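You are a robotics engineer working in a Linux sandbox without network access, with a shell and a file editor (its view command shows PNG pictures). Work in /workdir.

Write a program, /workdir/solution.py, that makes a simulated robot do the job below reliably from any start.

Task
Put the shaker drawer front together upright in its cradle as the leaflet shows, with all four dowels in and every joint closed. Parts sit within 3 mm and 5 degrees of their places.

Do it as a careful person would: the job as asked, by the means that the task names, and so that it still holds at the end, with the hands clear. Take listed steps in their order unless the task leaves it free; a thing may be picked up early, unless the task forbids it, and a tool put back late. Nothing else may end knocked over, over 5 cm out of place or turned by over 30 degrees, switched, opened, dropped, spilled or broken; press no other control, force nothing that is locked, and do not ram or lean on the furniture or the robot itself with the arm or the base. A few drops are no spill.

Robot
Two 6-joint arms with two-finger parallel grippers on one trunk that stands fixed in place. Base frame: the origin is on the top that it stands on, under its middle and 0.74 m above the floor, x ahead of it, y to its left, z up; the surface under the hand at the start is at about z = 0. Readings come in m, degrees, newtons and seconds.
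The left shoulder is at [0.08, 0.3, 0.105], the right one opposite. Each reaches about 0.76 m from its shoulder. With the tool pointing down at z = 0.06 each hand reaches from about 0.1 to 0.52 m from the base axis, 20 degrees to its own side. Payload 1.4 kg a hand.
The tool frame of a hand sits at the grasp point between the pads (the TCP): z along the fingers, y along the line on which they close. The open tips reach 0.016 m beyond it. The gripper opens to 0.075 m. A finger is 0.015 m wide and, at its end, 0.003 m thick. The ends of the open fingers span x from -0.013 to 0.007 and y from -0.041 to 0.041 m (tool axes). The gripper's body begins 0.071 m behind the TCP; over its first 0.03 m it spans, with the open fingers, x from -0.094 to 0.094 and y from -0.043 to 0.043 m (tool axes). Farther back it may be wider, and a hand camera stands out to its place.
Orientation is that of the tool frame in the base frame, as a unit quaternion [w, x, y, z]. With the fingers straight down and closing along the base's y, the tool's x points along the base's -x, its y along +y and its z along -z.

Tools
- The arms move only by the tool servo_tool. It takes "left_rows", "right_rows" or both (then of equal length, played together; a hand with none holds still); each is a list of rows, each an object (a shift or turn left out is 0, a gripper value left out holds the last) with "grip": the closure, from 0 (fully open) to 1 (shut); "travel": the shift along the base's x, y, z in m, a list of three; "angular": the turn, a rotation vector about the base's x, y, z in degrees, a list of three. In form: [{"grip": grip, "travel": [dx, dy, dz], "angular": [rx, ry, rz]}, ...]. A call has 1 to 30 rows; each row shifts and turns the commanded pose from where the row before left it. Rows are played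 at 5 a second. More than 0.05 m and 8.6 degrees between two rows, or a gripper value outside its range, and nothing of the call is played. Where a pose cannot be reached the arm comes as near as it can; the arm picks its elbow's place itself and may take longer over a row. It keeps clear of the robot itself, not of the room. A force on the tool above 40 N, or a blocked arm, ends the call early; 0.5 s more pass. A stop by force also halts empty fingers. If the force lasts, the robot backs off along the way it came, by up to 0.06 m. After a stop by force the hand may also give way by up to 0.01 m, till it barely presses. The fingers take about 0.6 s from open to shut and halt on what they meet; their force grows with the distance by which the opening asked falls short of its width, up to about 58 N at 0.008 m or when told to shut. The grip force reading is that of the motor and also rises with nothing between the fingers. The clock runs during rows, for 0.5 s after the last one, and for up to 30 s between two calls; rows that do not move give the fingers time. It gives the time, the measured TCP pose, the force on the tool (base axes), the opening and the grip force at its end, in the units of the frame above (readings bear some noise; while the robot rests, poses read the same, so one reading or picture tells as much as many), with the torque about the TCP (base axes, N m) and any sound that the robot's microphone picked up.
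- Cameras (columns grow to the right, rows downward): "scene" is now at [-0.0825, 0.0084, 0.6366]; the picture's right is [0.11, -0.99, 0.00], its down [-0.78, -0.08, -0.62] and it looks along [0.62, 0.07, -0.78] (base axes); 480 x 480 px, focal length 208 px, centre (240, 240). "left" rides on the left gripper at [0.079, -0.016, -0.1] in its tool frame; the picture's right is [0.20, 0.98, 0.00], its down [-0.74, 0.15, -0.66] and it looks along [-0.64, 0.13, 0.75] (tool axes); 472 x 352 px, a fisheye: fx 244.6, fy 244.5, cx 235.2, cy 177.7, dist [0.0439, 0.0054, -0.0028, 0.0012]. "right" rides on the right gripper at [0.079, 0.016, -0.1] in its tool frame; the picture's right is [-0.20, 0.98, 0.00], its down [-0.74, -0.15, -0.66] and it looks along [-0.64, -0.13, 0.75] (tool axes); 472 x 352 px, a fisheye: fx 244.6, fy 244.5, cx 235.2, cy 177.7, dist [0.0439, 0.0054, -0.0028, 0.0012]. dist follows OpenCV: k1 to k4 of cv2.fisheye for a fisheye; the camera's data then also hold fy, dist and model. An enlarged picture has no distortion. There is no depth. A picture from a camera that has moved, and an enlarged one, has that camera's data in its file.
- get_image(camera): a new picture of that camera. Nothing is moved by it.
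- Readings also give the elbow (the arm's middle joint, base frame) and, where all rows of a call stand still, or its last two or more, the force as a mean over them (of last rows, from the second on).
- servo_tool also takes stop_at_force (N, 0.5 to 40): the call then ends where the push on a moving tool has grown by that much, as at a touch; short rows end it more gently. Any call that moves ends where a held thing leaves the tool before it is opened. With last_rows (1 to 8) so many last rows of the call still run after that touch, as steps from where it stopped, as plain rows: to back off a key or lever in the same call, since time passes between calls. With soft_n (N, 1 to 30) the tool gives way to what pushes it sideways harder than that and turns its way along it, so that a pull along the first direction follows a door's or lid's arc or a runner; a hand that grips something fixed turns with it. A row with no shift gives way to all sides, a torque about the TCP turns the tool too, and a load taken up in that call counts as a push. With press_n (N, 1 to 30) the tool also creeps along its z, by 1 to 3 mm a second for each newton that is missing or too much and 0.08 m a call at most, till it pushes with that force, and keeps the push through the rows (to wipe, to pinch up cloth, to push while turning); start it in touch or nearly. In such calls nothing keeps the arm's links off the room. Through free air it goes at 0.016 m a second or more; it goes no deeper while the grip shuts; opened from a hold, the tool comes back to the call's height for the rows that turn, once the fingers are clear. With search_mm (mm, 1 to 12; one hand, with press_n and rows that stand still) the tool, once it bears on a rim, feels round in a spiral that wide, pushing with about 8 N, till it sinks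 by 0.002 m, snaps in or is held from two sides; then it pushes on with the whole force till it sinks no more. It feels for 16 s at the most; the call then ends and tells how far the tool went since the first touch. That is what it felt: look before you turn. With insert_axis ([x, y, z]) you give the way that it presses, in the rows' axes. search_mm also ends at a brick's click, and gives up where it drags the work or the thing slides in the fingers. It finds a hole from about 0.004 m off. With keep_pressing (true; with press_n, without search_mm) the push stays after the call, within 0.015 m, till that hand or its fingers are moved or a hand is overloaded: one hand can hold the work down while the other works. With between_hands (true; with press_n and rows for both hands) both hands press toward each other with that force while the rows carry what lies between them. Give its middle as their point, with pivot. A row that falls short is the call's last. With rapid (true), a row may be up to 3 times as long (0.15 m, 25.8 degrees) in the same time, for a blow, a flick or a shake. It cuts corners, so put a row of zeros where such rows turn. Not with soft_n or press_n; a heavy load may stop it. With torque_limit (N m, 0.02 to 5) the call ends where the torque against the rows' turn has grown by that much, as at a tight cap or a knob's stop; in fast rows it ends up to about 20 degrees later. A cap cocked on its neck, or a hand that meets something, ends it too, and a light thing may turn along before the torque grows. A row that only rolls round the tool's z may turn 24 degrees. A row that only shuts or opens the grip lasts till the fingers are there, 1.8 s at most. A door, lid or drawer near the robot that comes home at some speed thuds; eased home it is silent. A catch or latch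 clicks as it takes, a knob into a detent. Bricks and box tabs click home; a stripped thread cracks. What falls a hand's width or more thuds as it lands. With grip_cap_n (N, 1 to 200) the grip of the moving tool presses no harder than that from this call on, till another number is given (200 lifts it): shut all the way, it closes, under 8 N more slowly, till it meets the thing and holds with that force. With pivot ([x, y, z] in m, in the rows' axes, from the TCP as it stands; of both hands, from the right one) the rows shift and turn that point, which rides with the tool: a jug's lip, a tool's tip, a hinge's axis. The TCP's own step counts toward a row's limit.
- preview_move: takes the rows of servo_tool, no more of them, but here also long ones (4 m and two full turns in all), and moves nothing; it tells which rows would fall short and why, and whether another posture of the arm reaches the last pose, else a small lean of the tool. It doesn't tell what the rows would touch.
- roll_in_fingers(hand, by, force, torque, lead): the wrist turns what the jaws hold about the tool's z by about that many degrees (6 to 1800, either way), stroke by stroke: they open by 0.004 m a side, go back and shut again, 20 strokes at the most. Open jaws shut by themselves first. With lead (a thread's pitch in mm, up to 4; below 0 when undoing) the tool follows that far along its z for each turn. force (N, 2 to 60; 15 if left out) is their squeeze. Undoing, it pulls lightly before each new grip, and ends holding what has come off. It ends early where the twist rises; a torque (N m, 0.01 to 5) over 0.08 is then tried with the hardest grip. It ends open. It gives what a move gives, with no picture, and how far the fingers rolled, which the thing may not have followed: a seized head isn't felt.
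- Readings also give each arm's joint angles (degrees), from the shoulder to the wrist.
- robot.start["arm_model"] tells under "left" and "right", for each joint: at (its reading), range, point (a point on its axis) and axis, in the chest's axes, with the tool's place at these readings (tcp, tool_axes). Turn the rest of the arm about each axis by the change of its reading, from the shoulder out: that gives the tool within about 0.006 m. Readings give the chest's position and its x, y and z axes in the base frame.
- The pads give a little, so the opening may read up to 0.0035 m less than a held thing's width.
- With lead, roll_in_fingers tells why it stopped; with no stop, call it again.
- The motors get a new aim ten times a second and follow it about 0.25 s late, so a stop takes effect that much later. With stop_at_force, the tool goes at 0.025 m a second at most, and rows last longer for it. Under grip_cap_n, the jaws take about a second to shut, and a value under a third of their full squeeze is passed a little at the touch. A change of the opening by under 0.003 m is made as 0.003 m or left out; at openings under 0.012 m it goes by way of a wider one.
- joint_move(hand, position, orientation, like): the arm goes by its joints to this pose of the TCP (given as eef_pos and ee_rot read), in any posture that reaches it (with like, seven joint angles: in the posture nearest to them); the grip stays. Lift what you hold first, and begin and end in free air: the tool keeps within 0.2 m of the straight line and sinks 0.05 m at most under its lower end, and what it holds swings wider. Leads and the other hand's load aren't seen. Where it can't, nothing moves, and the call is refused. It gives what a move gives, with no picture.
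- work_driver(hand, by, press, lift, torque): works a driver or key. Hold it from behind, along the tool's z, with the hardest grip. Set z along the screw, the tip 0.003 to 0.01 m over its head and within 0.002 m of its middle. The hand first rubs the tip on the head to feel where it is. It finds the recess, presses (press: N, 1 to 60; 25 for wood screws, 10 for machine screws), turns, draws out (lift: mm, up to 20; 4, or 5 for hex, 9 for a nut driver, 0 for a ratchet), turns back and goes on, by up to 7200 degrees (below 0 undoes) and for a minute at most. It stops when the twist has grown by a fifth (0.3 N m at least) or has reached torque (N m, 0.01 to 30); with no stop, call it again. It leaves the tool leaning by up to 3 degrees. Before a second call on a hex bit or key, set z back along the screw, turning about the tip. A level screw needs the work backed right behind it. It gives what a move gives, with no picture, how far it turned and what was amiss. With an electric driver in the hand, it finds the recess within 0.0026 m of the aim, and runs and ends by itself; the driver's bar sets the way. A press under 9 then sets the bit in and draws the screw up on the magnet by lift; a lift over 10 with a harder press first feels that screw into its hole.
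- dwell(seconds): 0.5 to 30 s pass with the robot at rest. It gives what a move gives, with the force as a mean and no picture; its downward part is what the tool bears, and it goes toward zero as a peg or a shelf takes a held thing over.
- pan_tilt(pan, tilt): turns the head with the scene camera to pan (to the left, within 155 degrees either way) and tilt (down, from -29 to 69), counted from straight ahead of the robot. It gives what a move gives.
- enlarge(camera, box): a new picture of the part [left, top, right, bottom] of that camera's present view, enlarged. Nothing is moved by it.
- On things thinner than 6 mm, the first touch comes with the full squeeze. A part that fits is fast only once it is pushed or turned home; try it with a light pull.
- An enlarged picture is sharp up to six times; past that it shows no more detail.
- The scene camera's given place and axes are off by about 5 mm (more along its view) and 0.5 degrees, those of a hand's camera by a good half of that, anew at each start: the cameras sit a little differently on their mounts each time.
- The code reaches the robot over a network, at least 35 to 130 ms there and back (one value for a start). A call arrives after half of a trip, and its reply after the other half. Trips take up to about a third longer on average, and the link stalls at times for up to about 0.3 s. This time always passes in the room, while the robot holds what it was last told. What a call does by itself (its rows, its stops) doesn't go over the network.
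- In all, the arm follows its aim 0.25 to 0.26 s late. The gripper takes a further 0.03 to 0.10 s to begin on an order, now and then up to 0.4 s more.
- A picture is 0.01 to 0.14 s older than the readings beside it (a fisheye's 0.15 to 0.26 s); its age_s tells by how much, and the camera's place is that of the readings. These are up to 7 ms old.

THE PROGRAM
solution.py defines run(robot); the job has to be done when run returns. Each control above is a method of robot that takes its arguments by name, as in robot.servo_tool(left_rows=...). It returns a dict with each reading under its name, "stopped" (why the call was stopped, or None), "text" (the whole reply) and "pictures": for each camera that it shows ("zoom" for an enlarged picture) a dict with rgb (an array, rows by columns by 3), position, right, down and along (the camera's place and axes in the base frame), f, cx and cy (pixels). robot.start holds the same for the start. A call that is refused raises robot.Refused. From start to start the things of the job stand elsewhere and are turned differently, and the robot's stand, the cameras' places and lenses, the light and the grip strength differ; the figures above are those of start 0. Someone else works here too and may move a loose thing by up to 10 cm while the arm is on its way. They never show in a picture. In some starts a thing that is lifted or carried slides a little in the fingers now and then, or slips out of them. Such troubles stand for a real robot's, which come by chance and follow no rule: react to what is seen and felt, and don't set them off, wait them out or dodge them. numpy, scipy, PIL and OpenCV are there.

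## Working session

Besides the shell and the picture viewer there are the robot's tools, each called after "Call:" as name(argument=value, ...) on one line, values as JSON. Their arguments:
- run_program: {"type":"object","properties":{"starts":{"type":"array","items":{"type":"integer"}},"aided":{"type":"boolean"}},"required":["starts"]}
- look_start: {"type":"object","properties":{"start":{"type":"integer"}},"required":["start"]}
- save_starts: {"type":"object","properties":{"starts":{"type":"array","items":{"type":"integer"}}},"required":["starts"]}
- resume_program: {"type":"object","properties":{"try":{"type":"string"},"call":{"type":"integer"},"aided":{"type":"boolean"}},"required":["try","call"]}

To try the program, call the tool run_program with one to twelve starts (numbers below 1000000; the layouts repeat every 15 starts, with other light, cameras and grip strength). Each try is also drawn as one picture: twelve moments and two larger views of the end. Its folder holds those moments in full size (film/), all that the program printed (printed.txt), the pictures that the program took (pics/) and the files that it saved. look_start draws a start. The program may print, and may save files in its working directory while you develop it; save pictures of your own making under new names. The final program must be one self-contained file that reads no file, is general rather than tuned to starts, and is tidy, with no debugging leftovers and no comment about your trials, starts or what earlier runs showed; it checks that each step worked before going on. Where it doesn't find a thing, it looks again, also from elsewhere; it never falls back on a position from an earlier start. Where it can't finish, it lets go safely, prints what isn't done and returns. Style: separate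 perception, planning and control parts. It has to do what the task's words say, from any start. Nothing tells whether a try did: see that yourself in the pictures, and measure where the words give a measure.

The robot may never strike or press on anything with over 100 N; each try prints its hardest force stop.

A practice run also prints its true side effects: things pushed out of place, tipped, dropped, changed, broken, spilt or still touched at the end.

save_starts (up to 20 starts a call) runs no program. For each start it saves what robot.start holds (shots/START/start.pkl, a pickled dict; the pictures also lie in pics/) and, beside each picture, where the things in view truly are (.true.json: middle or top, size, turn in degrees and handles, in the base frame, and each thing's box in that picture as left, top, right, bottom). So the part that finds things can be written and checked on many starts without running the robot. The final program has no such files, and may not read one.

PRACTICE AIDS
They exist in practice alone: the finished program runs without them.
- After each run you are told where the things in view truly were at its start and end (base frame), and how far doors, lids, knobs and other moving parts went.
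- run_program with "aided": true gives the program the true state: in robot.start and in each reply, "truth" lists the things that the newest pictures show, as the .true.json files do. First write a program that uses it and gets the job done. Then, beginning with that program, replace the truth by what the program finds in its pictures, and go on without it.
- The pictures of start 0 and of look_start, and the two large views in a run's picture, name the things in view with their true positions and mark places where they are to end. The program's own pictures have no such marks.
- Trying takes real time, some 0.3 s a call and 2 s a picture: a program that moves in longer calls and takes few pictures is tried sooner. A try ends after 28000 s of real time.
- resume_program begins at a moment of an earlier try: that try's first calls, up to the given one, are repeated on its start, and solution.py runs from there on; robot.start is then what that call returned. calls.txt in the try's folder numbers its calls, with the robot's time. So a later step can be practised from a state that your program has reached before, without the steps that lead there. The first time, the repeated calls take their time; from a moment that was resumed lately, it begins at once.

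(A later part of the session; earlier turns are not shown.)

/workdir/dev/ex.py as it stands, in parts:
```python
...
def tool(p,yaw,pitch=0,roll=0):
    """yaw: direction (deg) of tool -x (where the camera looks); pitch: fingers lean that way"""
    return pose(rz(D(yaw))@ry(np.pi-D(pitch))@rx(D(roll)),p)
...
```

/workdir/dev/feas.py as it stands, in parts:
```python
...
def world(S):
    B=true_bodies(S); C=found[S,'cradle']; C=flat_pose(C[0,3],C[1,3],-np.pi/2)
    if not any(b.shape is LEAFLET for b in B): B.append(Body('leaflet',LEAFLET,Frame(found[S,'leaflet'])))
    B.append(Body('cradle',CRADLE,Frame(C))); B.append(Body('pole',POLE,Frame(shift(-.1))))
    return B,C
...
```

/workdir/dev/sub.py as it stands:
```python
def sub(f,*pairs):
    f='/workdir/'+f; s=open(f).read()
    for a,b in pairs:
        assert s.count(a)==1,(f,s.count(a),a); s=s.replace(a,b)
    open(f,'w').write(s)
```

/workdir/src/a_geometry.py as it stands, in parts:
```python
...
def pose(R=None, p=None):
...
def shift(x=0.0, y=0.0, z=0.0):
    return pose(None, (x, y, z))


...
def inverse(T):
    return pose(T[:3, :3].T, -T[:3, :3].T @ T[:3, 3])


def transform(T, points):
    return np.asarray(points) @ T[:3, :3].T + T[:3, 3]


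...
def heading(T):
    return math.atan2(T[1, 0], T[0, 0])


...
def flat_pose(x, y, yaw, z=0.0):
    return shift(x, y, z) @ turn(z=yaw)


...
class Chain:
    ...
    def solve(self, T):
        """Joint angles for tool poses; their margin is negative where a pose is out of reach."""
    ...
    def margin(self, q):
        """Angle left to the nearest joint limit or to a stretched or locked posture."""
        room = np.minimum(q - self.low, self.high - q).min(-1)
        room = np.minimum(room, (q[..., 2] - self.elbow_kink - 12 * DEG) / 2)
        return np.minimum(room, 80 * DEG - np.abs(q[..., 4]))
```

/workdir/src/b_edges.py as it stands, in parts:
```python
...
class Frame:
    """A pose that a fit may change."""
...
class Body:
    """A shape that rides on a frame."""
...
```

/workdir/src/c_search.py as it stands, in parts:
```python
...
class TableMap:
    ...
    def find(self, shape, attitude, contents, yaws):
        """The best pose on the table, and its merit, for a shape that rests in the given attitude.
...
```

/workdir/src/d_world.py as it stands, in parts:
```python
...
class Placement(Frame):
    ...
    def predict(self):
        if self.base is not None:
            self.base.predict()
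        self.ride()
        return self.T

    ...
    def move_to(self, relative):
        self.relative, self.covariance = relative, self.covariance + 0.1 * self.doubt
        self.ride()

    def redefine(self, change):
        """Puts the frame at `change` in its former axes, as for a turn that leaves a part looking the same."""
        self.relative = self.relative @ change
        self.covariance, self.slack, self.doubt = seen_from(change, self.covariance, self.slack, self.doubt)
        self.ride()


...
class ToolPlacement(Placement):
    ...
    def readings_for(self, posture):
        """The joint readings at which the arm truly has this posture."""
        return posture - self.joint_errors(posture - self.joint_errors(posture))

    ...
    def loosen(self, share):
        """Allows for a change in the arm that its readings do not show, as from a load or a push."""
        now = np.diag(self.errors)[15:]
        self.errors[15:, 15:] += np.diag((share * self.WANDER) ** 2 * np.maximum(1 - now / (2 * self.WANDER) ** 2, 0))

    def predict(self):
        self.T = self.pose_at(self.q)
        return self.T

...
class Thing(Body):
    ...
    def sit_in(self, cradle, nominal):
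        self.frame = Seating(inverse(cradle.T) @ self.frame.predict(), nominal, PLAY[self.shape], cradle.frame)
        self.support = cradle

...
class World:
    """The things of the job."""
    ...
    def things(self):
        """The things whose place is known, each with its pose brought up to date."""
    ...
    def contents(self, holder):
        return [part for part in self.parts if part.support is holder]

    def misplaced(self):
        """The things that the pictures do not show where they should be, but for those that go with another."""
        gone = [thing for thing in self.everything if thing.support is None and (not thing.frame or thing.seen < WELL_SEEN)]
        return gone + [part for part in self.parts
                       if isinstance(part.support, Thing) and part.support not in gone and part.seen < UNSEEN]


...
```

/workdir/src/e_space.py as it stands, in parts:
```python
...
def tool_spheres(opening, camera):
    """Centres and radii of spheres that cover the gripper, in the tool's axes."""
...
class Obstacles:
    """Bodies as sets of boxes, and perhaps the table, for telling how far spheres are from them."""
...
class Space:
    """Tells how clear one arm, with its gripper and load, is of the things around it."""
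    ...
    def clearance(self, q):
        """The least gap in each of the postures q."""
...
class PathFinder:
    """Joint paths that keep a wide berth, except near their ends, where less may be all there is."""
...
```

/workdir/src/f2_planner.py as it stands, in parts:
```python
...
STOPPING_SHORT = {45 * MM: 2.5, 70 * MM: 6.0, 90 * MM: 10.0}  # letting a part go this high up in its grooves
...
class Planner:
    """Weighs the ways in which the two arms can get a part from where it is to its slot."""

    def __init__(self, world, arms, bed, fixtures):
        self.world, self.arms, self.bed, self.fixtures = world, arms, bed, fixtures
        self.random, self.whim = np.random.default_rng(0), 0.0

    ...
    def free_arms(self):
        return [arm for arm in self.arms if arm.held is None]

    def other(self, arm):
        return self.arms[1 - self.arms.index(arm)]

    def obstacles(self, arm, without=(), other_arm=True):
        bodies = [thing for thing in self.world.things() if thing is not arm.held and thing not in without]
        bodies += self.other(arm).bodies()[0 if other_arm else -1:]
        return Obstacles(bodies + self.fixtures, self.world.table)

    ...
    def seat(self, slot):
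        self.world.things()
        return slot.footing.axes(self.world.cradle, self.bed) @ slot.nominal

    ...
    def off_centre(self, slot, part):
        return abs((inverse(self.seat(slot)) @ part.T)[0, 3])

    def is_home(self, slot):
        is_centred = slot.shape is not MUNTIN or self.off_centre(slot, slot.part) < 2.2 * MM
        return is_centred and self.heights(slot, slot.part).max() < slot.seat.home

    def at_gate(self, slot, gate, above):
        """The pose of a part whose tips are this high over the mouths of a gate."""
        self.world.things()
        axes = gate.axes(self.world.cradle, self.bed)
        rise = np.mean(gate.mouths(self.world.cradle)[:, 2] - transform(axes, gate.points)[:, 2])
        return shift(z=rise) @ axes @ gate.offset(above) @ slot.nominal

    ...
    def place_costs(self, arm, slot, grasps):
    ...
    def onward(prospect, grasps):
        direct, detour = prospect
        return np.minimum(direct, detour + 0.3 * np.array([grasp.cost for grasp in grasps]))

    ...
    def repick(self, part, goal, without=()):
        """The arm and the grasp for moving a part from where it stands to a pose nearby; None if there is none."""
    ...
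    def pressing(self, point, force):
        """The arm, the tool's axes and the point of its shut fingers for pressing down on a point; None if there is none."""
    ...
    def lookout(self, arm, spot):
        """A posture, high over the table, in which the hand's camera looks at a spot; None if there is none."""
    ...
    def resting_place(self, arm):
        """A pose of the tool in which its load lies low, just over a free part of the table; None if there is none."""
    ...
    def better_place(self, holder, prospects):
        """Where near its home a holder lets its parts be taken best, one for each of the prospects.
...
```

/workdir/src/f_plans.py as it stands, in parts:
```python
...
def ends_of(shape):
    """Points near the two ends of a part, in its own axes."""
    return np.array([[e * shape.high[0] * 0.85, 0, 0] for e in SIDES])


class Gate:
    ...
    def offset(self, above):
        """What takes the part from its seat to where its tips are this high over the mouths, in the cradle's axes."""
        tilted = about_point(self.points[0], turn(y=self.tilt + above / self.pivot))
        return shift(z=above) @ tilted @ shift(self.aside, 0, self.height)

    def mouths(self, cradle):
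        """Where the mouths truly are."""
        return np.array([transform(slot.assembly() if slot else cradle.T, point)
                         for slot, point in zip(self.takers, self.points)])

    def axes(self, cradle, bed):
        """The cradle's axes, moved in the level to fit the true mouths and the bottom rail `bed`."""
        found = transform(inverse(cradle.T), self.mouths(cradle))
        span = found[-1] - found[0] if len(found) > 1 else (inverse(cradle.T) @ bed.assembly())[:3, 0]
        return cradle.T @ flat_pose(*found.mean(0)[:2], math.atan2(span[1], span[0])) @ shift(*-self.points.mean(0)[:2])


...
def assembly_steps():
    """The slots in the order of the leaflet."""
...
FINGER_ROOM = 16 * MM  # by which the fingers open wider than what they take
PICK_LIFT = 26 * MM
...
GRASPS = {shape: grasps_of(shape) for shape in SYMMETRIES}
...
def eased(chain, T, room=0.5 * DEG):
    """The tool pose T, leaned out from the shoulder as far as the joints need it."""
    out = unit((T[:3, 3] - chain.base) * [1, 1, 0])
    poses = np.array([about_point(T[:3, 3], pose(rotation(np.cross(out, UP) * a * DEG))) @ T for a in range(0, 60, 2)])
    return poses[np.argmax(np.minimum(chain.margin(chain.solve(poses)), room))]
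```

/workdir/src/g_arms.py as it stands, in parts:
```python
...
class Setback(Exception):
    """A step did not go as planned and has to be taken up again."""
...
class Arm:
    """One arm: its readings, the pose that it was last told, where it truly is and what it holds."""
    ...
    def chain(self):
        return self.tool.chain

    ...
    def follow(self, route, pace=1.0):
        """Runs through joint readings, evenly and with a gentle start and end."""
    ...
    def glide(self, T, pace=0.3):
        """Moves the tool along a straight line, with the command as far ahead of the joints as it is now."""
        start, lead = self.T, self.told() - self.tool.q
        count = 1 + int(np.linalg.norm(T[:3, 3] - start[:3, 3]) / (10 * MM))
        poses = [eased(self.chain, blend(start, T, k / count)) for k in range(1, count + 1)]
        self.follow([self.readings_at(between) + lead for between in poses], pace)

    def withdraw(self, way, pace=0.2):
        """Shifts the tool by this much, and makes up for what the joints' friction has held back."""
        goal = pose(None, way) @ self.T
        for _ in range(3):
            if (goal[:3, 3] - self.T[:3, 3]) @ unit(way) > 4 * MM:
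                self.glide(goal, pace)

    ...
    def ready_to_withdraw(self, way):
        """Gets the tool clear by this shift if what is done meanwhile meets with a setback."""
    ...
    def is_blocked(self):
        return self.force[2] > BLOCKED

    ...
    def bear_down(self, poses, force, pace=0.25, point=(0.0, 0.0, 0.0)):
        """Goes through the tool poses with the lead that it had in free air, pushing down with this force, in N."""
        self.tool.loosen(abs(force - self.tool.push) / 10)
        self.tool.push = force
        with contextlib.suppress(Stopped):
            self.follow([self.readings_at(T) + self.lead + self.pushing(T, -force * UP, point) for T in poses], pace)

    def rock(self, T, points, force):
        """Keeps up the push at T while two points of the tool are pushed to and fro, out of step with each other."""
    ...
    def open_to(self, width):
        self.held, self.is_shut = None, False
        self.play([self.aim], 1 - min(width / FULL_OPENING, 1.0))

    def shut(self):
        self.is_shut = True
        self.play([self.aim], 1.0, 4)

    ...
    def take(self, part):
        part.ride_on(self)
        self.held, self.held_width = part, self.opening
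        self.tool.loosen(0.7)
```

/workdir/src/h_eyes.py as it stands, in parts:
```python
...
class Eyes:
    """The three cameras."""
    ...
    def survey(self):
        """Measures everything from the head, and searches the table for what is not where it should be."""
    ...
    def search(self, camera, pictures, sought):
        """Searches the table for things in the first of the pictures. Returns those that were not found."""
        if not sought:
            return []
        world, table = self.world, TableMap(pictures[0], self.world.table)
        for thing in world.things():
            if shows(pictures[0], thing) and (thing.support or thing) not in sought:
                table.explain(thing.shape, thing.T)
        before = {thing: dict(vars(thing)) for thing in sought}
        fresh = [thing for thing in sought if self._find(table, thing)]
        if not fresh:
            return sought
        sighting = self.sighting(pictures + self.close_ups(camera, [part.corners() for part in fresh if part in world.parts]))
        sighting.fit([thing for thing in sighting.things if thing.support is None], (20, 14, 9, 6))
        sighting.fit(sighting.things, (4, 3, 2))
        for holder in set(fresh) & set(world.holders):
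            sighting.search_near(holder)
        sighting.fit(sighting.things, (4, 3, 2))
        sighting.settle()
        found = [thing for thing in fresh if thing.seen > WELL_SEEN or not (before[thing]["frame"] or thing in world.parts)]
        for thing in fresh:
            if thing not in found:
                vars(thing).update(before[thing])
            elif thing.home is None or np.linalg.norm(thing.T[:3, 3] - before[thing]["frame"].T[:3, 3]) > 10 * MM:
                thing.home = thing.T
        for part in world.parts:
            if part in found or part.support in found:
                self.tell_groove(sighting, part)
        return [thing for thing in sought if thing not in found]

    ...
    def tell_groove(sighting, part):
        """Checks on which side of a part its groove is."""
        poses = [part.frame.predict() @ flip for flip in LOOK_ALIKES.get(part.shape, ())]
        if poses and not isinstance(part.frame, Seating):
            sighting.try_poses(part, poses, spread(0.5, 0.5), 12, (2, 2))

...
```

```bash
cd /workdir/dev && cat > ../src/i_job.py <<'E'
from h_eyes import *
# ======================================================================================
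# Control: taking, carrying, pressing and letting go
# ======================================================================================

BERTH = 25 * MM


class Hands:
    """The moves that are the same for every part."""

    def __init__(self, world, arms, eyes, planner):
        self.world, self.arms, self.eyes, self.planner = world, arms, eyes, planner
        self.doubts = set()

    def raise_arms(self):
        for arm in self.arms:
            halfway = (arm.tool.q + PARKED) / 2
            arm.follow([np.r_[arm.tool.q[0], halfway[1:]], PARKED])

    def travel(self, arm, posture):
        for _ in range(2):
            route = PathFinder(self.planner.space(arm), arm.posture(), posture, BERTH, self.planner.random).find()
            if route:
                return arm.follow([arm.tool.readings_for(q) for q in route[1:]])
            arm.withdraw(20 * MM * UP)
        raise Setback(f"there is no free way for the {arm.hand} arm")

    def park(self, arm):
        postures = PARKED + np.radians([[0, 0, 0, 0, 0, roll] for roll in (0, 45, -45, 90, -90)])
        posture = postures[np.argmax(np.minimum(self.planner.space(arm).clearance(postures), BERTH)) if arm.held else 0]
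        if np.abs(arm.posture() - posture).max() > 8 * DEG:
            self.travel(arm, posture)

    def go_near(self, arm, T, ways, room=4 * DEG):
        """Takes the tool to the pose T shifted by the first of these ways for which the arm has room."""
        postures = arm.chain.solve(np.array([eased(arm.chain, pose(None, way) @ T, room) for way in ways]))
        fitness = np.minimum(arm.chain.margin(postures) / (2 * DEG), self.planner.space(arm).clearance(postures) / (8 * MM))
        self.travel(arm, postures[np.argmax(np.minimum(fitness, 1.0))])

    def look_around(self, sought):
        """Searches the table with the cameras of the hands."""
        for arm, x, y in itertools.product(self.planner.free_arms(), (0.25, 0.5), (-0.18, 0.18)):
            posture = self.planner.lookout(arm, arm.chain.base * [0, 1, 0] + [x, y, 0]) if sought else None
            if posture is not None:
                self.park(self.planner.other(arm))
                self.travel(arm, posture)
                sought = self.eyes.search(arm.hand, self.eyes.look(arm).pictures, sought)

    @staticmethod
    def depth_in(arm, part, T, way):
        """How far the tool has to go along a way from T until its fingers are off the part."""
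        centres, radii = tool_spheres(0.0, arm.camera.relative[:3, 3])
        backs = np.arange(15, 125, 5) * MM
        gaps = Obstacles([part]).gaps(transform(T, centres) + backs[:, None, None] * way, radii)
        return backs[min(np.argmax(np.r_[gaps > 3 * MM, True]), len(backs) - 1)]

    def make_sure_of(self, thing):
        """Raises a setback the first time that a thing does not show where it is believed to be."""
        if thing.seen < WELL_SEEN and thing.frame not in self.doubts:
            self.doubts.add(thing.frame)
            raise Setback(f"the {thing.name} does not show where it was")

    def grip(self, arm, part, grasp, way=UP):
        """Closes the fingers on a part, coming in against `way` and looking twice on the way."""
        def target(back=0.0):
            self.world.things()
            return pose(None, back * way) @ part.T @ grasp.T

        loose = part.support if part.support in self.world.holders else part
        depth = self.depth_in(arm, part, target(), way)
        self.park(self.planner.other(arm)) if way is UP else None
        arm.open_to(grasp.width + 2 * FINGER_ROOM)
        self.go_near(arm, target(), (depth + np.arange(65, 0, -15) * MM)[:, None] * way)
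        self.eyes.look(arm, sought=[loose])
        self.make_sure_of(loose)
        if self.planner.space(arm, [part]).clearance(arm.chain.solve(target()[None]))[0] < 5 * MM:
            arm.open_to(grasp.width + FINGER_ROOM)
        with arm.ready_to_withdraw((depth + 15 * MM) * way):
            arm.glide(target(depth + 8 * MM))
            self.eyes.tell_groove(self.eyes.look(arm, [target()[:3, 3]], from_head=False), part)
            self.make_sure_of(loose)
            self.make_sure_of(part)
            arm.glide(target(18 * MM))
            for back in (10, 4, 0):
                arm.steer(target(back * MM), tolerance=0.8 * MM, tries=1 if back else 3)
            arm.shut()
            if not -3.5 * MM < arm.opening - grasp.width < 1.5 * MM:
                part.seen = 0.0
                raise Setback(f"the fingers did not close on the {part.name}")

    def let_go(self, arm, part, way=UP):
        """Opens the fingers, and draws them off the part."""
        arm.open_to(arm.opening + FINGER_ROOM)
        arm.tool.loosen(0.7)
        arm.withdraw((self.depth_in(arm, part, arm.T, way) + 10 * MM) * way)

    def pick(self, arm, part, grasp):
        self.grip(arm, part, grasp)
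        arm.take(part)
        arm.withdraw((PICK_LIFT + 4 * MM) * UP)
        self.eyes.look(arm)

    def hand_over(self, giver, costs):
        """Passes the part to the other arm, which takes it with a grasp that is cheap by `costs`."""
        taker, part = self.planner.other(giver), giver.held
        self.park(taker)
        meeting = self.planner.meeting(giver, costs)
        if meeting is None:
            raise Setback(f"there is no way to hand the {part.name} over")
        posture, grasp = meeting
        self.travel(giver, posture)
        self.eyes.look(giver)
        self.grip(taker, part, grasp, -(part.T @ grasp.T)[:3, 2])
        taker.take(part)
        self.let_go(giver, part, -giver.T[:3, 2])
        self.park(giver)
        self.eyes.look(taker)

    def set_down(self, arm):
        """Lays the part that an arm holds on a free spot of the table."""
        part, T = arm.held, self.planner.resting_place(arm)
        if T is None:
            raise Setback(f"there is no room to lay the {part.name} down")
        self.go_near(arm, T, np.array([50, 30, 15])[:, None] * MM * UP)
        self.eyes.look(arm)
        arm.glide(T, 0.15)
        arm.bear_down([shift(z=-3 * MM) @ T], 2.0)
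        part.support = part.frame = None
        arm.open_to(arm.opening + FINGER_ROOM)
        arm.withdraw(50 * MM * UP)

    def slide(self, holder, T):
        """Slides a holder over the table, with one of its parts as a handle."""
        for part in self.world.contents(holder):
            option = self.planner.repick(part, T @ part.frame.relative, [holder, *self.world.contents(holder)])
            if option:
                arm, grasp = option
                self.grip(arm, part, grasp)
                handle = inverse(arm.T) @ holder.T
                with contextlib.suppress(Stopped):
                    for pace in (0.15, 0.1):
                        arm.glide(T @ inverse(handle), pace)
                at = arm.T @ handle
                holder.frame.move_to(flat_pose(*at[:2, 3], heading(at)))
                self.world.things()
                self.let_go(arm, part)
                self.eyes.look(arm)
                return

    def press(self, part, point, depth, force):
        """Presses a point of a part, which is given in its own axes, down with the shut fingertips."""
        def target(above):
            self.world.things()
            return pose(R, transform(part.T, point) + above * UP - R @ tip)

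        option = self.planner.pressing(transform(part.T, point), force)
        if option is None:
            return
        arm, R, tip = option
        self.park(self.planner.other(arm))
        arm.shut()
        self.go_near(arm, target(0.0), np.array([55, 40, 25, 15])[:, None] * MM * UP)
        self.eyes.look(arm)
        with arm.ready_to_withdraw(25 * MM * UP):
            arm.glide(target(14 * MM))
            for aboves in ((10, 6), (3,)):
                self.eyes.look(arm, [transform(part.T, point)])
                for above in aboves:
                    arm.steer(target(above * MM), tip[None], 0.8 * MM, 3)
            arm.bear_down([target(0.0)], 3.0, 0.1, tip)
            for push in (force, 0.0):
                arm.bear_down([target(-min(depth, 10 * MM))], push, 0.2, tip)
        arm.withdraw(25 * MM * UP)
        self.eyes.look(arm, [transform(part.T, point)], [part])


# ======================================================================================
# Control: fitting a part
# ======================================================================================

HOVER = 3 * MM  # over a mouth, while the part is aimed
ENTERED = -1.5 * MM
ASTRAY = 4.5 * MM  # a tip that is this far from a mouth has gone down beside it
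HOPS = 10


class Fitting:
    """Puts the part that an arm holds into its slot."""

    def __init__(self, job, arm, slot):
        self.world, self.eyes, self.planner, self.hands = job.world, job.eyes, job.planner, job.hands
        self.arm, self.slot, self.part = arm, slot, arm.held

    def tool_at(self, T):
        return T @ inverse(self.part.frame.relative)

    def over_seat(self, height):
        return self.tool_at(shift(z=height) @ self.planner.seat(self.slot))

    def height(self):
        return self.planner.heights(self.slot, self.part).max()

    def tips(self, gate):
        """The points of the part that go into the mouths of a gate."""
        return transform(inverse(gate.offset(0.0) @ self.slot.nominal), gate.points)

    def offsets(self, gate):
        """How far the tips are from the mouths, in the cradle's axes."""
        goal, tips = self.planner.at_gate(self.slot, gate, 0.0), self.tips(gate)
        return (transform(self.part.T, tips) - transform(goal, tips)) @ self.world.cradle.T[:3, :3]

    def above(self, gate):
        return self.offsets(gate)[:, 2].max()

    def miss(self, gate, aside=0.0):
        return np.linalg.norm((self.offsets(gate) - aside)[:, :2], axis=1).max()

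    def look(self, gate):
        self.eyes.look(self.arm, gate.mouths(self.world.cradle))

    def steer(self, gate, above, aside, tries):
        T = pose(None, self.world.cradle.T[:3, :3] @ aside) @ self.planner.at_gate(self.slot, gate, above)
        self.arm.steer(self.tool_at(T), transform(self.part.frame.relative, self.tips(gate)), gate.play / 3, tries)

    def rise(self, gate, height, pace):
        """Raises the tips by this much, or lowers them, with no change of aim."""
        now, then = (self.planner.at_gate(self.slot, gate, self.above(gate) + more) for more in (0.0, height))
        self.arm.glide(then @ inverse(now) @ self.arm.T, pace)

    def approach(self):
        slot, gate = self.slot, self.slot.gates[0]
        over = self.tool_at(self.planner.at_gate(slot, gate, slot.clear))
        self.hands.go_near(self.arm, over, np.array([40, 25, 15, 8])[:, None] * MM * UP, 0.0)
        self.eyes.look(self.arm, [gate.mouths(self.world.cradle).mean(0)])

    def enter(self):
        """Gets the part through its gates. Where it comes down on a rim, it is lifted and aimed a little aside."""
        slot = self.slot
        self.arm.glide(self.tool_at(self.planner.at_gate(slot, slot.gates[0], slot.clear + 10 * MM)))
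        self.look(slot.gates[0])
        for hops in itertools.count():
            gate = next((gate for gate in slot.gates if self.above(gate) > ENTERED or self.miss(gate) > ASTRAY), None)
            if gate is None:
                return
            if hops == HOPS:
                raise Setback(f"the {slot.name} does not go in")
            turned, radius = gate.tries * 137.5 * DEG, 0.45 * gate.play * math.sqrt(max(gate.tries - 1, 0) % 12)
            self.hop(gate, radius * np.array([0.6 * math.cos(turned), math.sin(turned), 0]))
            gate.tries += 1

    def hop(self, gate, aside):
        """Lifts the tips off the rim, aims them from just over the mouths and sinks them."""
        arm = self.arm
        if self.offsets(gate)[:, 2].min() < HOVER + 2 * MM or arm.is_blocked():
            goal = max(self.offsets(gate)[:, 2].min(), 0.0) + HOVER + 6 * MM
            arm.bear_down([arm.T], 0.0)
            for _ in range(3):
                if goal - self.offsets(gate)[:, 2].min() > 3 * MM:
                    self.rise(gate, goal - self.offsets(gate)[:, 2].min(), 0.15)
        for above in np.arange(self.above(gate) - (gate.pivot == math.inf) * 4 * MM, HOVER + 1 * MM, -4 * MM):
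            self.steer(gate, above, aside, 1)
        for _ in range(3):
            self.steer(gate, HOVER, aside, 5)
            self.look(gate)
            if self.miss(gate, aside) < gate.play / 2 or arm.is_blocked():
                break
        for _ in range(2):
            is_on_course = self.miss(gate, aside) < gate.play + 1.2 * MM or self.above(gate) < 0
            if is_on_course and self.above(gate) > 1 * MM - gate.depth and not arm.is_blocked():
                self.rise(gate, -gate.depth - self.above(gate), 0.05)
        if len(self.slot.gates) > 1 or self.above(gate) > ENTERED - 2 * MM:
            self.look(gate)

    def lowest(self):
        """How near to its seat the hand can bring the part without meeting anything."""
        heights = np.arange(0, max(STOPPING_SHORT) + 1 * MM, 3 * MM)
        spheres = tool_spheres(self.arm.opening + FINGER_ROOM, self.arm.camera.relative[:3, 3])
        space = Space(self.arm.chain, spheres, self.planner.obstacles(self.arm))
        is_free = space.clearance(self.arm.chain.solve(np.array([self.over_seat(h) for h in heights]))) > 0
        return heights[np.argmax(np.r_[is_free[:-1], True])]

    def lower(self):
        """Lowers a part that has a long way to go in its grooves. Tells whether the hand can go all the way."""
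        lowest = self.lowest() if self.height() > 30 * MM else 0.0
        for _ in range(6):
            height = self.height()
            if height > max(lowest + 6 * MM, 30 * MM):
                stations = np.linspace(height, max(height - 22 * MM, lowest), 4)[1:]
                self.arm.bear_down([self.over_seat(h) for h in stations], 1.0, 0.12)
                self.look(self.slot.footing)
        return lowest < 6 * MM

    def drive_home(self):
        """Pushes harder and harder until the part is seated, and rocks it where it hangs on the lip of a groove."""
        arm, slot, before = self.arm, self.slot, math.inf
        for force in slot.seat.pushes:
            arm.bear_down([self.over_seat(0.0)], force)
            self.look(slot.footing)
            if self.height() > 4 * MM and slot.shape in (PANEL, RAIL):
                feet = transform(self.part.frame.relative, ends_of(slot.shape)) - arm.T[2, :3] * slot.shape.high[2]
                arm.rock(self.over_seat(0.0), feet, (1.0 + 0.25 * force) * self.world.cradle.T[:3, 1])
                self.look(slot.footing)
            if self.height() < slot.seat.home or before - 0.5 * MM < self.height() < 6 * MM:
                break
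            before = self.height()
        arm.bear_down([self.over_seat(self.planner.heights(slot, self.part).mean())], 1.0)
        if slot.shape is MUNTIN:
            self.centre()

    def centre(self):
        """Slides the part along its groove to the middle."""
        for _ in range(3):
            self.look(self.slot.footing)
            if self.planner.off_centre(self.slot, self.part) < 0.9 * MM:
                return
            self.arm.bear_down([self.arm.T], 0.0)
            self.arm.steer(self.over_seat(2 * MM), self.part.frame.relative[None, :3, 3], 0.6 * MM, 4)

    def finish(self):
        """Seats the part as far as the hand can, lets go of it and measures how it sits."""
        slot, part, cradle = self.slot, self.part, self.world.cradle
        is_lowered = self.lower()
        if is_lowered:
            self.drive_home()
        slot.part = part
        part.sit_in(cradle, slot.nominal)
        self.hands.let_go(self.arm, part)
        if not is_lowered:
            part.frame.move_to(slot.nominal)
        self.eyes.look(self.arm, slot.footing.mouths(cradle), [part])


# ======================================================================================
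# Control: the job
# ======================================================================================

SETBACKS = 14  # after which the job is given up
MENDINGS = 4  # tries at getting one part home after it was let go


class Job:
    """Looks at the work, does the next thing that it needs, and looks again."""

    def __init__(self, robot):
        self.world, self.slots = World(), assembly_steps()
        self.arms = [Arm(robot, hand) for hand in HANDS]
        self.eyes = Eyes(robot, self.world, self.arms)
        self.planner = Planner(self.world, self.arms, self.slots[0])
        self.hands = Hands(self.world, self.arms, self.eyes, self.planner)
        self.origin, self.hunted, self.setbacks = None, set(), 0

    def carrier(self):
        return next((arm for arm in self.arms if arm.held), None)

    def next_slot(self):
        return next((slot for slot in self.slots if slot.part is None), None)

    def work(self):
        while self.setbacks < SETBACKS:
            try:
                self.take_stock()
                if not self.advance():
                    return
                self.planner.whim = 0.0
            except Setback as setback:
                print(f"Setback: {setback}.")
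                self.setbacks += 1
                self.planner.whim += 0.7
                if isinstance(setback, Dropped):
                    self.account_for(setback.part)

    def take_stock(self):
        """Clears the view and finds out where everything is."""
        for arm in sorted(self.arms, key=lambda arm: arm.held is not None):
            self.hands.park(arm)
        self.eyes.survey()
        lost = [thing for thing in self.world.misplaced() if thing is not self.world.leaflet
                and (thing.frame is None or thing.seen < UNSEEN and thing.frame not in self.hunted)]
        self.hunted.update(thing.frame for thing in lost)
        self.hands.look_around(lost)
        for slot in self.slots:
            if slot.part and slot.part.support is not self.world.cradle:
                slot.part = None
        for thing in lost:
            if thing.frame is None:
                raise Setback(f"a {thing.name} is not to be found")

    def account_for(self, part):
        """A part that slips where it was taken or over its seat falls in there. Else it has to be searched for."""
        slot, (frame, support) = self.next_slot(), self.origin
        at, origin = part.frame.predict()[:3, 3], frame.predict()[:3, 3]
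        if slot and np.linalg.norm((at - self.planner.seat(slot)[:3, 3]) * [1, 1, 0.1]) < 15 * MM:
            slot.part = part
            part.sit_in(self.world.cradle, slot.nominal)
            part.frame.move_to(slot.nominal)
        elif support in [None] + self.world.holders and np.linalg.norm((at - origin) * [1, 1, 0.3]) < 20 * MM:
            part.frame, part.support = frame, support
            frame.move_to(frame.relative)
        else:
            part.frame = part.support = None
        part.seen = 0.0

    def advance(self):
        """Mends one of the last parts or else fits the next one. Tells whether there was anything left to do."""
        slot = self.next_slot()
        for earlier in self.slots[:self.slots.index(slot) if slot else None][-2:]:
            if earlier.mendings < MENDINGS and not self.planner.is_home(earlier):
                self.mend(earlier)
                return True
        if slot:
            self.fit(slot)
        return slot is not None

    def fit(self, slot):
        print(f"Fitting the {slot.name}.")
        if self.carrier() and self.carrier().held.shape is not slot.shape:
            return self.hands.set_down(self.carrier())
        prospects = self.planner.prospects(slot)
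        if self.carrier() is None:
            self.fetch(slot, prospects)
        arm = self.pass_on(slot, prospects)
        fitting = Fitting(self, arm, slot)
        fitting.approach()
        if not np.isfinite(self.planner.place_costs(arm, slot, [arm.grasp(GRASPS[slot.shape])], 2 * MM)[0]):
            raise Setback(f"the {slot.name} has shifted too far in the fingers")
        with arm.ready_to_withdraw((slot.clear + 25 * MM) * UP):
            fitting.enter()
            fitting.finish()
        if slot is self.slots[-1]:
            self.press(slot)

    def fetch(self, slot, prospects):
        if slot.shape is PANEL:
            self.bring_panels_near(slot, prospects)
        option = self.planner.pick(slot, prospects)
        if option is None:
            raise Setback(f"there is no part within reach for the {slot.name}")
        _, arm, part, grasp = option
        self.origin = part.frame, part.support
        self.hands.pick(arm, part, grasp)

    def bring_panels_near(self, slot, prospects):
        holder = self.world.holders[1]
        later = [other for other in self.slots if other.shape is PANEL and other.part is None and other is not slot]
        if len(self.world.contents(holder)) == 1 + len(later):
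            T = self.planner.better_place(holder, [prospects] + [self.planner.prospects(other) for other in later])
            if T is not None:
                self.hands.slide(holder, T)

    def pass_on(self, slot, prospects):
        """Hands the part over until it is held in a way that is good for placing. Returns the arm that holds it."""
        for _ in range(4):
            arm = self.carrier()
            costs, flips = self.planner.place_costs(arm, slot, [arm.grasp(GRASPS[slot.shape])])
            if costs[0] < prospects[arm][1] + 1.5:
                arm.held.frame.redefine(inverse(flips[0]))
                return arm
            self.hands.hand_over(arm, self.planner.onward(prospects[self.planner.other(arm)], GRASPS[slot.shape]))
        raise Setback(f"neither arm can place the {slot.name}")

    def mend(self, slot):
        """Presses a part that is not home, or takes hold of it again and seats it anew."""
        print(f"The {slot.name} is not home yet.")
        slot.mendings += 1
        part, needs_hold = slot.part, slot.shape is MUNTIN or (slot.mendings == 3 and slot.shape is not DOWEL)
        option = needs_hold and not self.carrier() and self.planner.repick(part, self.planner.seat(slot))
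        if not option:
            return self.press(slot)
        arm, grasp = option
        self.hands.grip(arm, part, grasp)
        self.origin, slot.part = (part.frame, part.support), None
        arm.take(part)
        Fitting(self, arm, slot).finish()

    def press(self, slot):
        """Presses on the top of a part, first where it stands highest."""
        part = slot.part
        points = np.array([(x, 0.0, slot.shape.high[2] * slot.nominal[2, 2]) for x in slot.seat.points])
        for point in points[np.argsort(-transform(part.frame.predict(), points)[:, 2])]:
            height = (transform(part.frame.predict(), point) - transform(self.planner.seat(slot), point))[2]
            self.hands.press(part, point, max(height, 0.0) + DOWEL_ROOM, slot.seat.press + 2 * max(slot.mendings - 1, 0))

    def wind_up(self):
        """Lays down what is still held and clears the hands."""
        for arm in self.arms:
            for _ in range(3):
                with contextlib.suppress(Setback):
                    if arm.held:
                        self.hands.set_down(arm)
                    self.hands.park(arm)

    def faults(self):
        for slot in self.slots:
            if slot.part is None:
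                yield f"the {slot.name} is not in"
            elif slot.part.seen < UNSEEN:
                yield f"the {slot.name} does not show in its place"
            elif not self.planner.is_home(slot):
                yield f"the {slot.name} is not quite home"


def run(robot):
    job = Job(robot)
    job.hands.raise_arms()
    job.work()
    job.wind_up()
    faults = list(job.faults())
    print("Not done: " + "; ".join(faults) + "." if faults else "The drawer front is together.")
E
PYTHONPATH=. python - <<'E'
from sub import sub
sub('src/h_eyes.py',('''            elif thing.home is None or np.linalg.norm(thing.T[:3, 3] - before[thing]["frame"].T[:3, 3]) > 10 * MM:
''','''            elif not before[thing]["frame"] or np.linalg.norm((thing.T - before[thing]["frame"].T)[:3, 3]) > 10 * MM:
'''))
sub('src/i_job.py',('''        self.park(self.planner.other(arm)) if way is UP else None
''','''        if part.support is not self.planner.other(arm):
            self.park(self.planner.other(arm))
'''))
sub('src/f2_planner.py',('''    def __init__(self, world, arms, bed, fixtures):
        self.world, self.arms, self.bed, self.fixtures = world, arms, bed, fixtures
''','''    def __init__(self, world, arms, bed):
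        self.world, self.arms, self.bed = world, arms, bed
        self.fixtures = [Body("pole", POLE, Frame(shift(-0.1)))]
'''))
E
sed -n 20,105p ../src/f2_planner.py; cat surveys.py feas3.py | head -70
```

```text
    def vary(self, costs):
        """With some whim, a plan that has failed is not made again in just the same way."""
        return costs + self.whim * self.random.random(np.shape(costs))

    def free_arms(self):
        return [arm for arm in self.arms if arm.held is None]

    def other(self, arm):
        return self.arms[1 - self.arms.index(arm)]

    def obstacles(self, arm, without=(), other_arm=True):
        bodies = [thing for thing in self.world.things() if thing is not arm.held and thing not in without]
        bodies += self.other(arm).bodies()[0 if other_arm else -1:]
        return Obstacles(bodies + self.fixtures, self.world.table)

    def space(self, arm, without=()):
        return Space(arm.chain, arm.spheres(), self.obstacles(arm, without))

    def seat(self, slot):
        self.world.things()
        return slot.footing.axes(self.world.cradle, self.bed) @ slot.nominal

    def heights(self, slot, part):
        """How high the two ends of a part are above its seat."""
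        seat, ends = self.seat(slot), ends_of(part.shape)
        return (transform(part.T, ends) - transform(seat, ends))[:, 2]

    def off_centre(self, slot, part):
        return abs((inverse(self.seat(slot)) @ part.T)[0, 3])

    def is_home(self, slot):
        is_centred = slot.shape is not MUNTIN or self.off_centre(slot, slot.part) < 2.2 * MM
        return is_centred and self.heights(slot, slot.part).max() < slot.seat.home

    def at_gate(self, slot, gate, above):
        """The pose of a part whose tips are this high over the mouths of a gate."""
        self.world.things()
        axes = gate.axes(self.world.cradle, self.bed)
        rise = np.mean(gate.mouths(self.world.cradle)[:, 2] - transform(axes, gate.points)[:, 2])
        return shift(z=rise) @ axes @ gate.offset(above) @ slot.nominal

    def holding_costs(self, arm, shape, poses, grasps, without=()):
        obstacles = self.obstacles(arm, without, False)
        return reach_costs(arm.chain, arm.camera.relative[:3, 3], obstacles, shape, poses, grasps)

    def pick_costs(self, arm, part, grasps):
        return self.holding_costs(arm, part.shape, [part.T, shift(z=PICK_LIFT) @ part.T], grasps, [part])

    def place_costs(self, arm, slot, grasps):
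        first, last = slot.gates[0], slot.gates[-1]
        way_in = [self.at_gate(slot, first, slot.clear + 6 * MM), self.at_gate(slot, last, 0.0)]
        carried_parts = [other.held for other in self.arms]
        costs, flips = self.holding_costs(arm, slot.shape, [self.seat(slot)] + way_in, grasps, carried_parts)
        for height, extra in STOPPING_SHORT.items():
            if height < last.height and extra < costs.min() + 3:
                poses = [shift(z=height) @ self.seat(slot)] + way_in
                short, short_flips = self.holding_costs(arm, slot.shape, poses, grasps, carried_parts)
                is_better = short + extra < costs
                costs[is_better], flips[is_better] = short[is_better] + extra, short_flips[is_better]
        return costs + [grasp.cost for grasp in grasps], flips

    def prospects(self, slot):
        """For each arm: the cost of placing with each grasp, and that of doing so after handing over."""
        direct = {arm: self.place_costs(arm, slot, GRASPS[slot.shape])[0] for arm in self.arms}
        return {arm: (direct[arm], HAND_OVER + min(direct[self.other(arm)].min(), HAND_OVER + direct[arm].min()))
                for arm in self.arms}

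    @staticmethod
    def onward(prospect, grasps):
        direct, detour = prospect
        return np.minimum(direct, detour + 0.3 * np.array([grasp.cost for grasp in grasps]))

    def loose_parts(self, shape):
        return [part for part in self.world.parts
                if part.shape is shape and part.frame and part.support in [None] + self.world.holders]

    def pick(self, slot, prospects):
        """The cost, the arm, the part and the grasp of the best way to begin; None if there is none."""
        grasps, options = GRASPS[slot.shape], []
        for arm, part in itertools.product(self.arms, self.loose_parts(slot.shape)):
            costs, flips = self.pick_costs(arm, part, grasps)
            costs = self.vary(costs + self.onward(prospects[arm], grasps)) + 5 * (part.seen < UNSEEN)
            best = costs.argmin()
            if np.isfinite(costs[best]):
                options.append((costs[best], arm, part, grasps[best].on(flips[best])))
"""offline surveys of all layouts -> dev/jobs/S.pkl"""
import os; os.environ['OMP_NUM_THREADS']='1'; os.environ['OPENBLAS_NUM_THREADS']='1'
import harness as H, pickle, glob, sys, time
from i_job import *
from data import true_bodies
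class Fake:
    def __init__(s,S):
        s.start=pickle.load(open(f'/workdir/shots/{S}/start.pkl','rb')); s.L=[l[3] for l in pickle.load(open(glob.glob(f'/workdir/runs/00[89]_start{S}/log.pkl')[0],'rb'))]; s.n=0; s.pics=0
    def get_image(s,**k): return s.L.pop(0) if len(s.L)>1 else s.L[0]
    enlarge=get_image
def make(S):
    f=Fake(S); r=H.Robot(f); job=Job(r); f.L.pop(0); last=f.L.pop(0)
    for a in job.arms: a._absorb(last); a.aim=a.read
    t=time.time(); job.eyes.survey(); s=f'{S} {time.time()-t:.0f}s '; tb=true_bodies(S)
    for th in job.world.things():
        c=[b for b in tb if b.shape is th.shape]
        if c and th.shape is not LEAFLET:
            b=min(c,key=lambda b:np.linalg.norm(b.T[:3,3]-th.T[:3,3])); e=(th.T[:3,3]-b.T[:3,3])*1000
            if th.support is None: s+=f'{th.name[:3]} {e[0]:.0f},{e[1]:.0f},{(heading(th.T)-heading(b.T)+np.pi/2)%np.pi/DEG-90:.0f}° | '
            if th.shape is RAIL and b.T[2,2]*th.T[2,2]<0 or th.shape is STILE and b.T[:3,0]@th.T[:3,0]<0: s+=f' WRONG {th.name} '
        if th.is_doubted: s+=f' ?{th.name} '
    print(s,flush=True); os.makedirs('jobs',exist_ok=True); H.dump(job,f'jobs/{S}.pkl')
if __name__=='__main__':
    for S in sys.argv[1:]: make(int(S))
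import os; os.environ['OMP_NUM_THREADS']='1'; os.environ['OPENBLAS_NUM_THREADS']='1'
import harness as H, sys, time
from i_job import *
def th(g): return round(np.degrees(np.arctan2(g.T[0,2] if abs(g.T[0,2])>abs(g.T[1,2]) else g.T[1,2],-g.T[2,2])))
def put(job,slot,part):
    part.rest_in(job.world.cradle,slot.nominal); part.slot=slot; slot.part=part; slot.is_done=True
if __name__=='__main__':
  for S in sys.argv[1:]:
    job=H.load(f'jobs/{S}.pkl'); print('L',S,'cradle yaw',round(heading(job.world.cradle.T)/DEG)); t=time.time()
    for slot in job.slots:
        G=GRASPS[slot.shape]; gc=np.array([g.cost for g in G]); s=''; opts=[]
        parts=[p for p in job.world.parts if p.shape is slot.shape and p.slot is None]
        for arm in job.arms:
            pl=job.place_costs(arm,slot,G)[0]+gc
            s+=f' || {arm.hand[0]} place {pl.min():.1f}'
            for p in parts:
                pk=job.pick_costs(arm,p,G)[0]; b=np.argmin(pk+pl); opts.append(((pk+pl)[b],(pk+gc).min(),p))
                if np.isfinite(pk).any() and slot.shape is not DOWEL: s+=f' | pick {(pk+gc).min():.1f} both {(pk+pl)[b]:.1f}'+(f' θ{th(G[b])} x{G[b].T[0,3]*1000:.0f}' if np.isfinite((pk+pl)[b]) else '')
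        best=min(opts,key=lambda o:o[:2])
        if best[0]>4 or slot.shape is PANEL: print('  ',slot.name,f'{best[0]:.1f}',s)
        put(job,slot,best[2])
```

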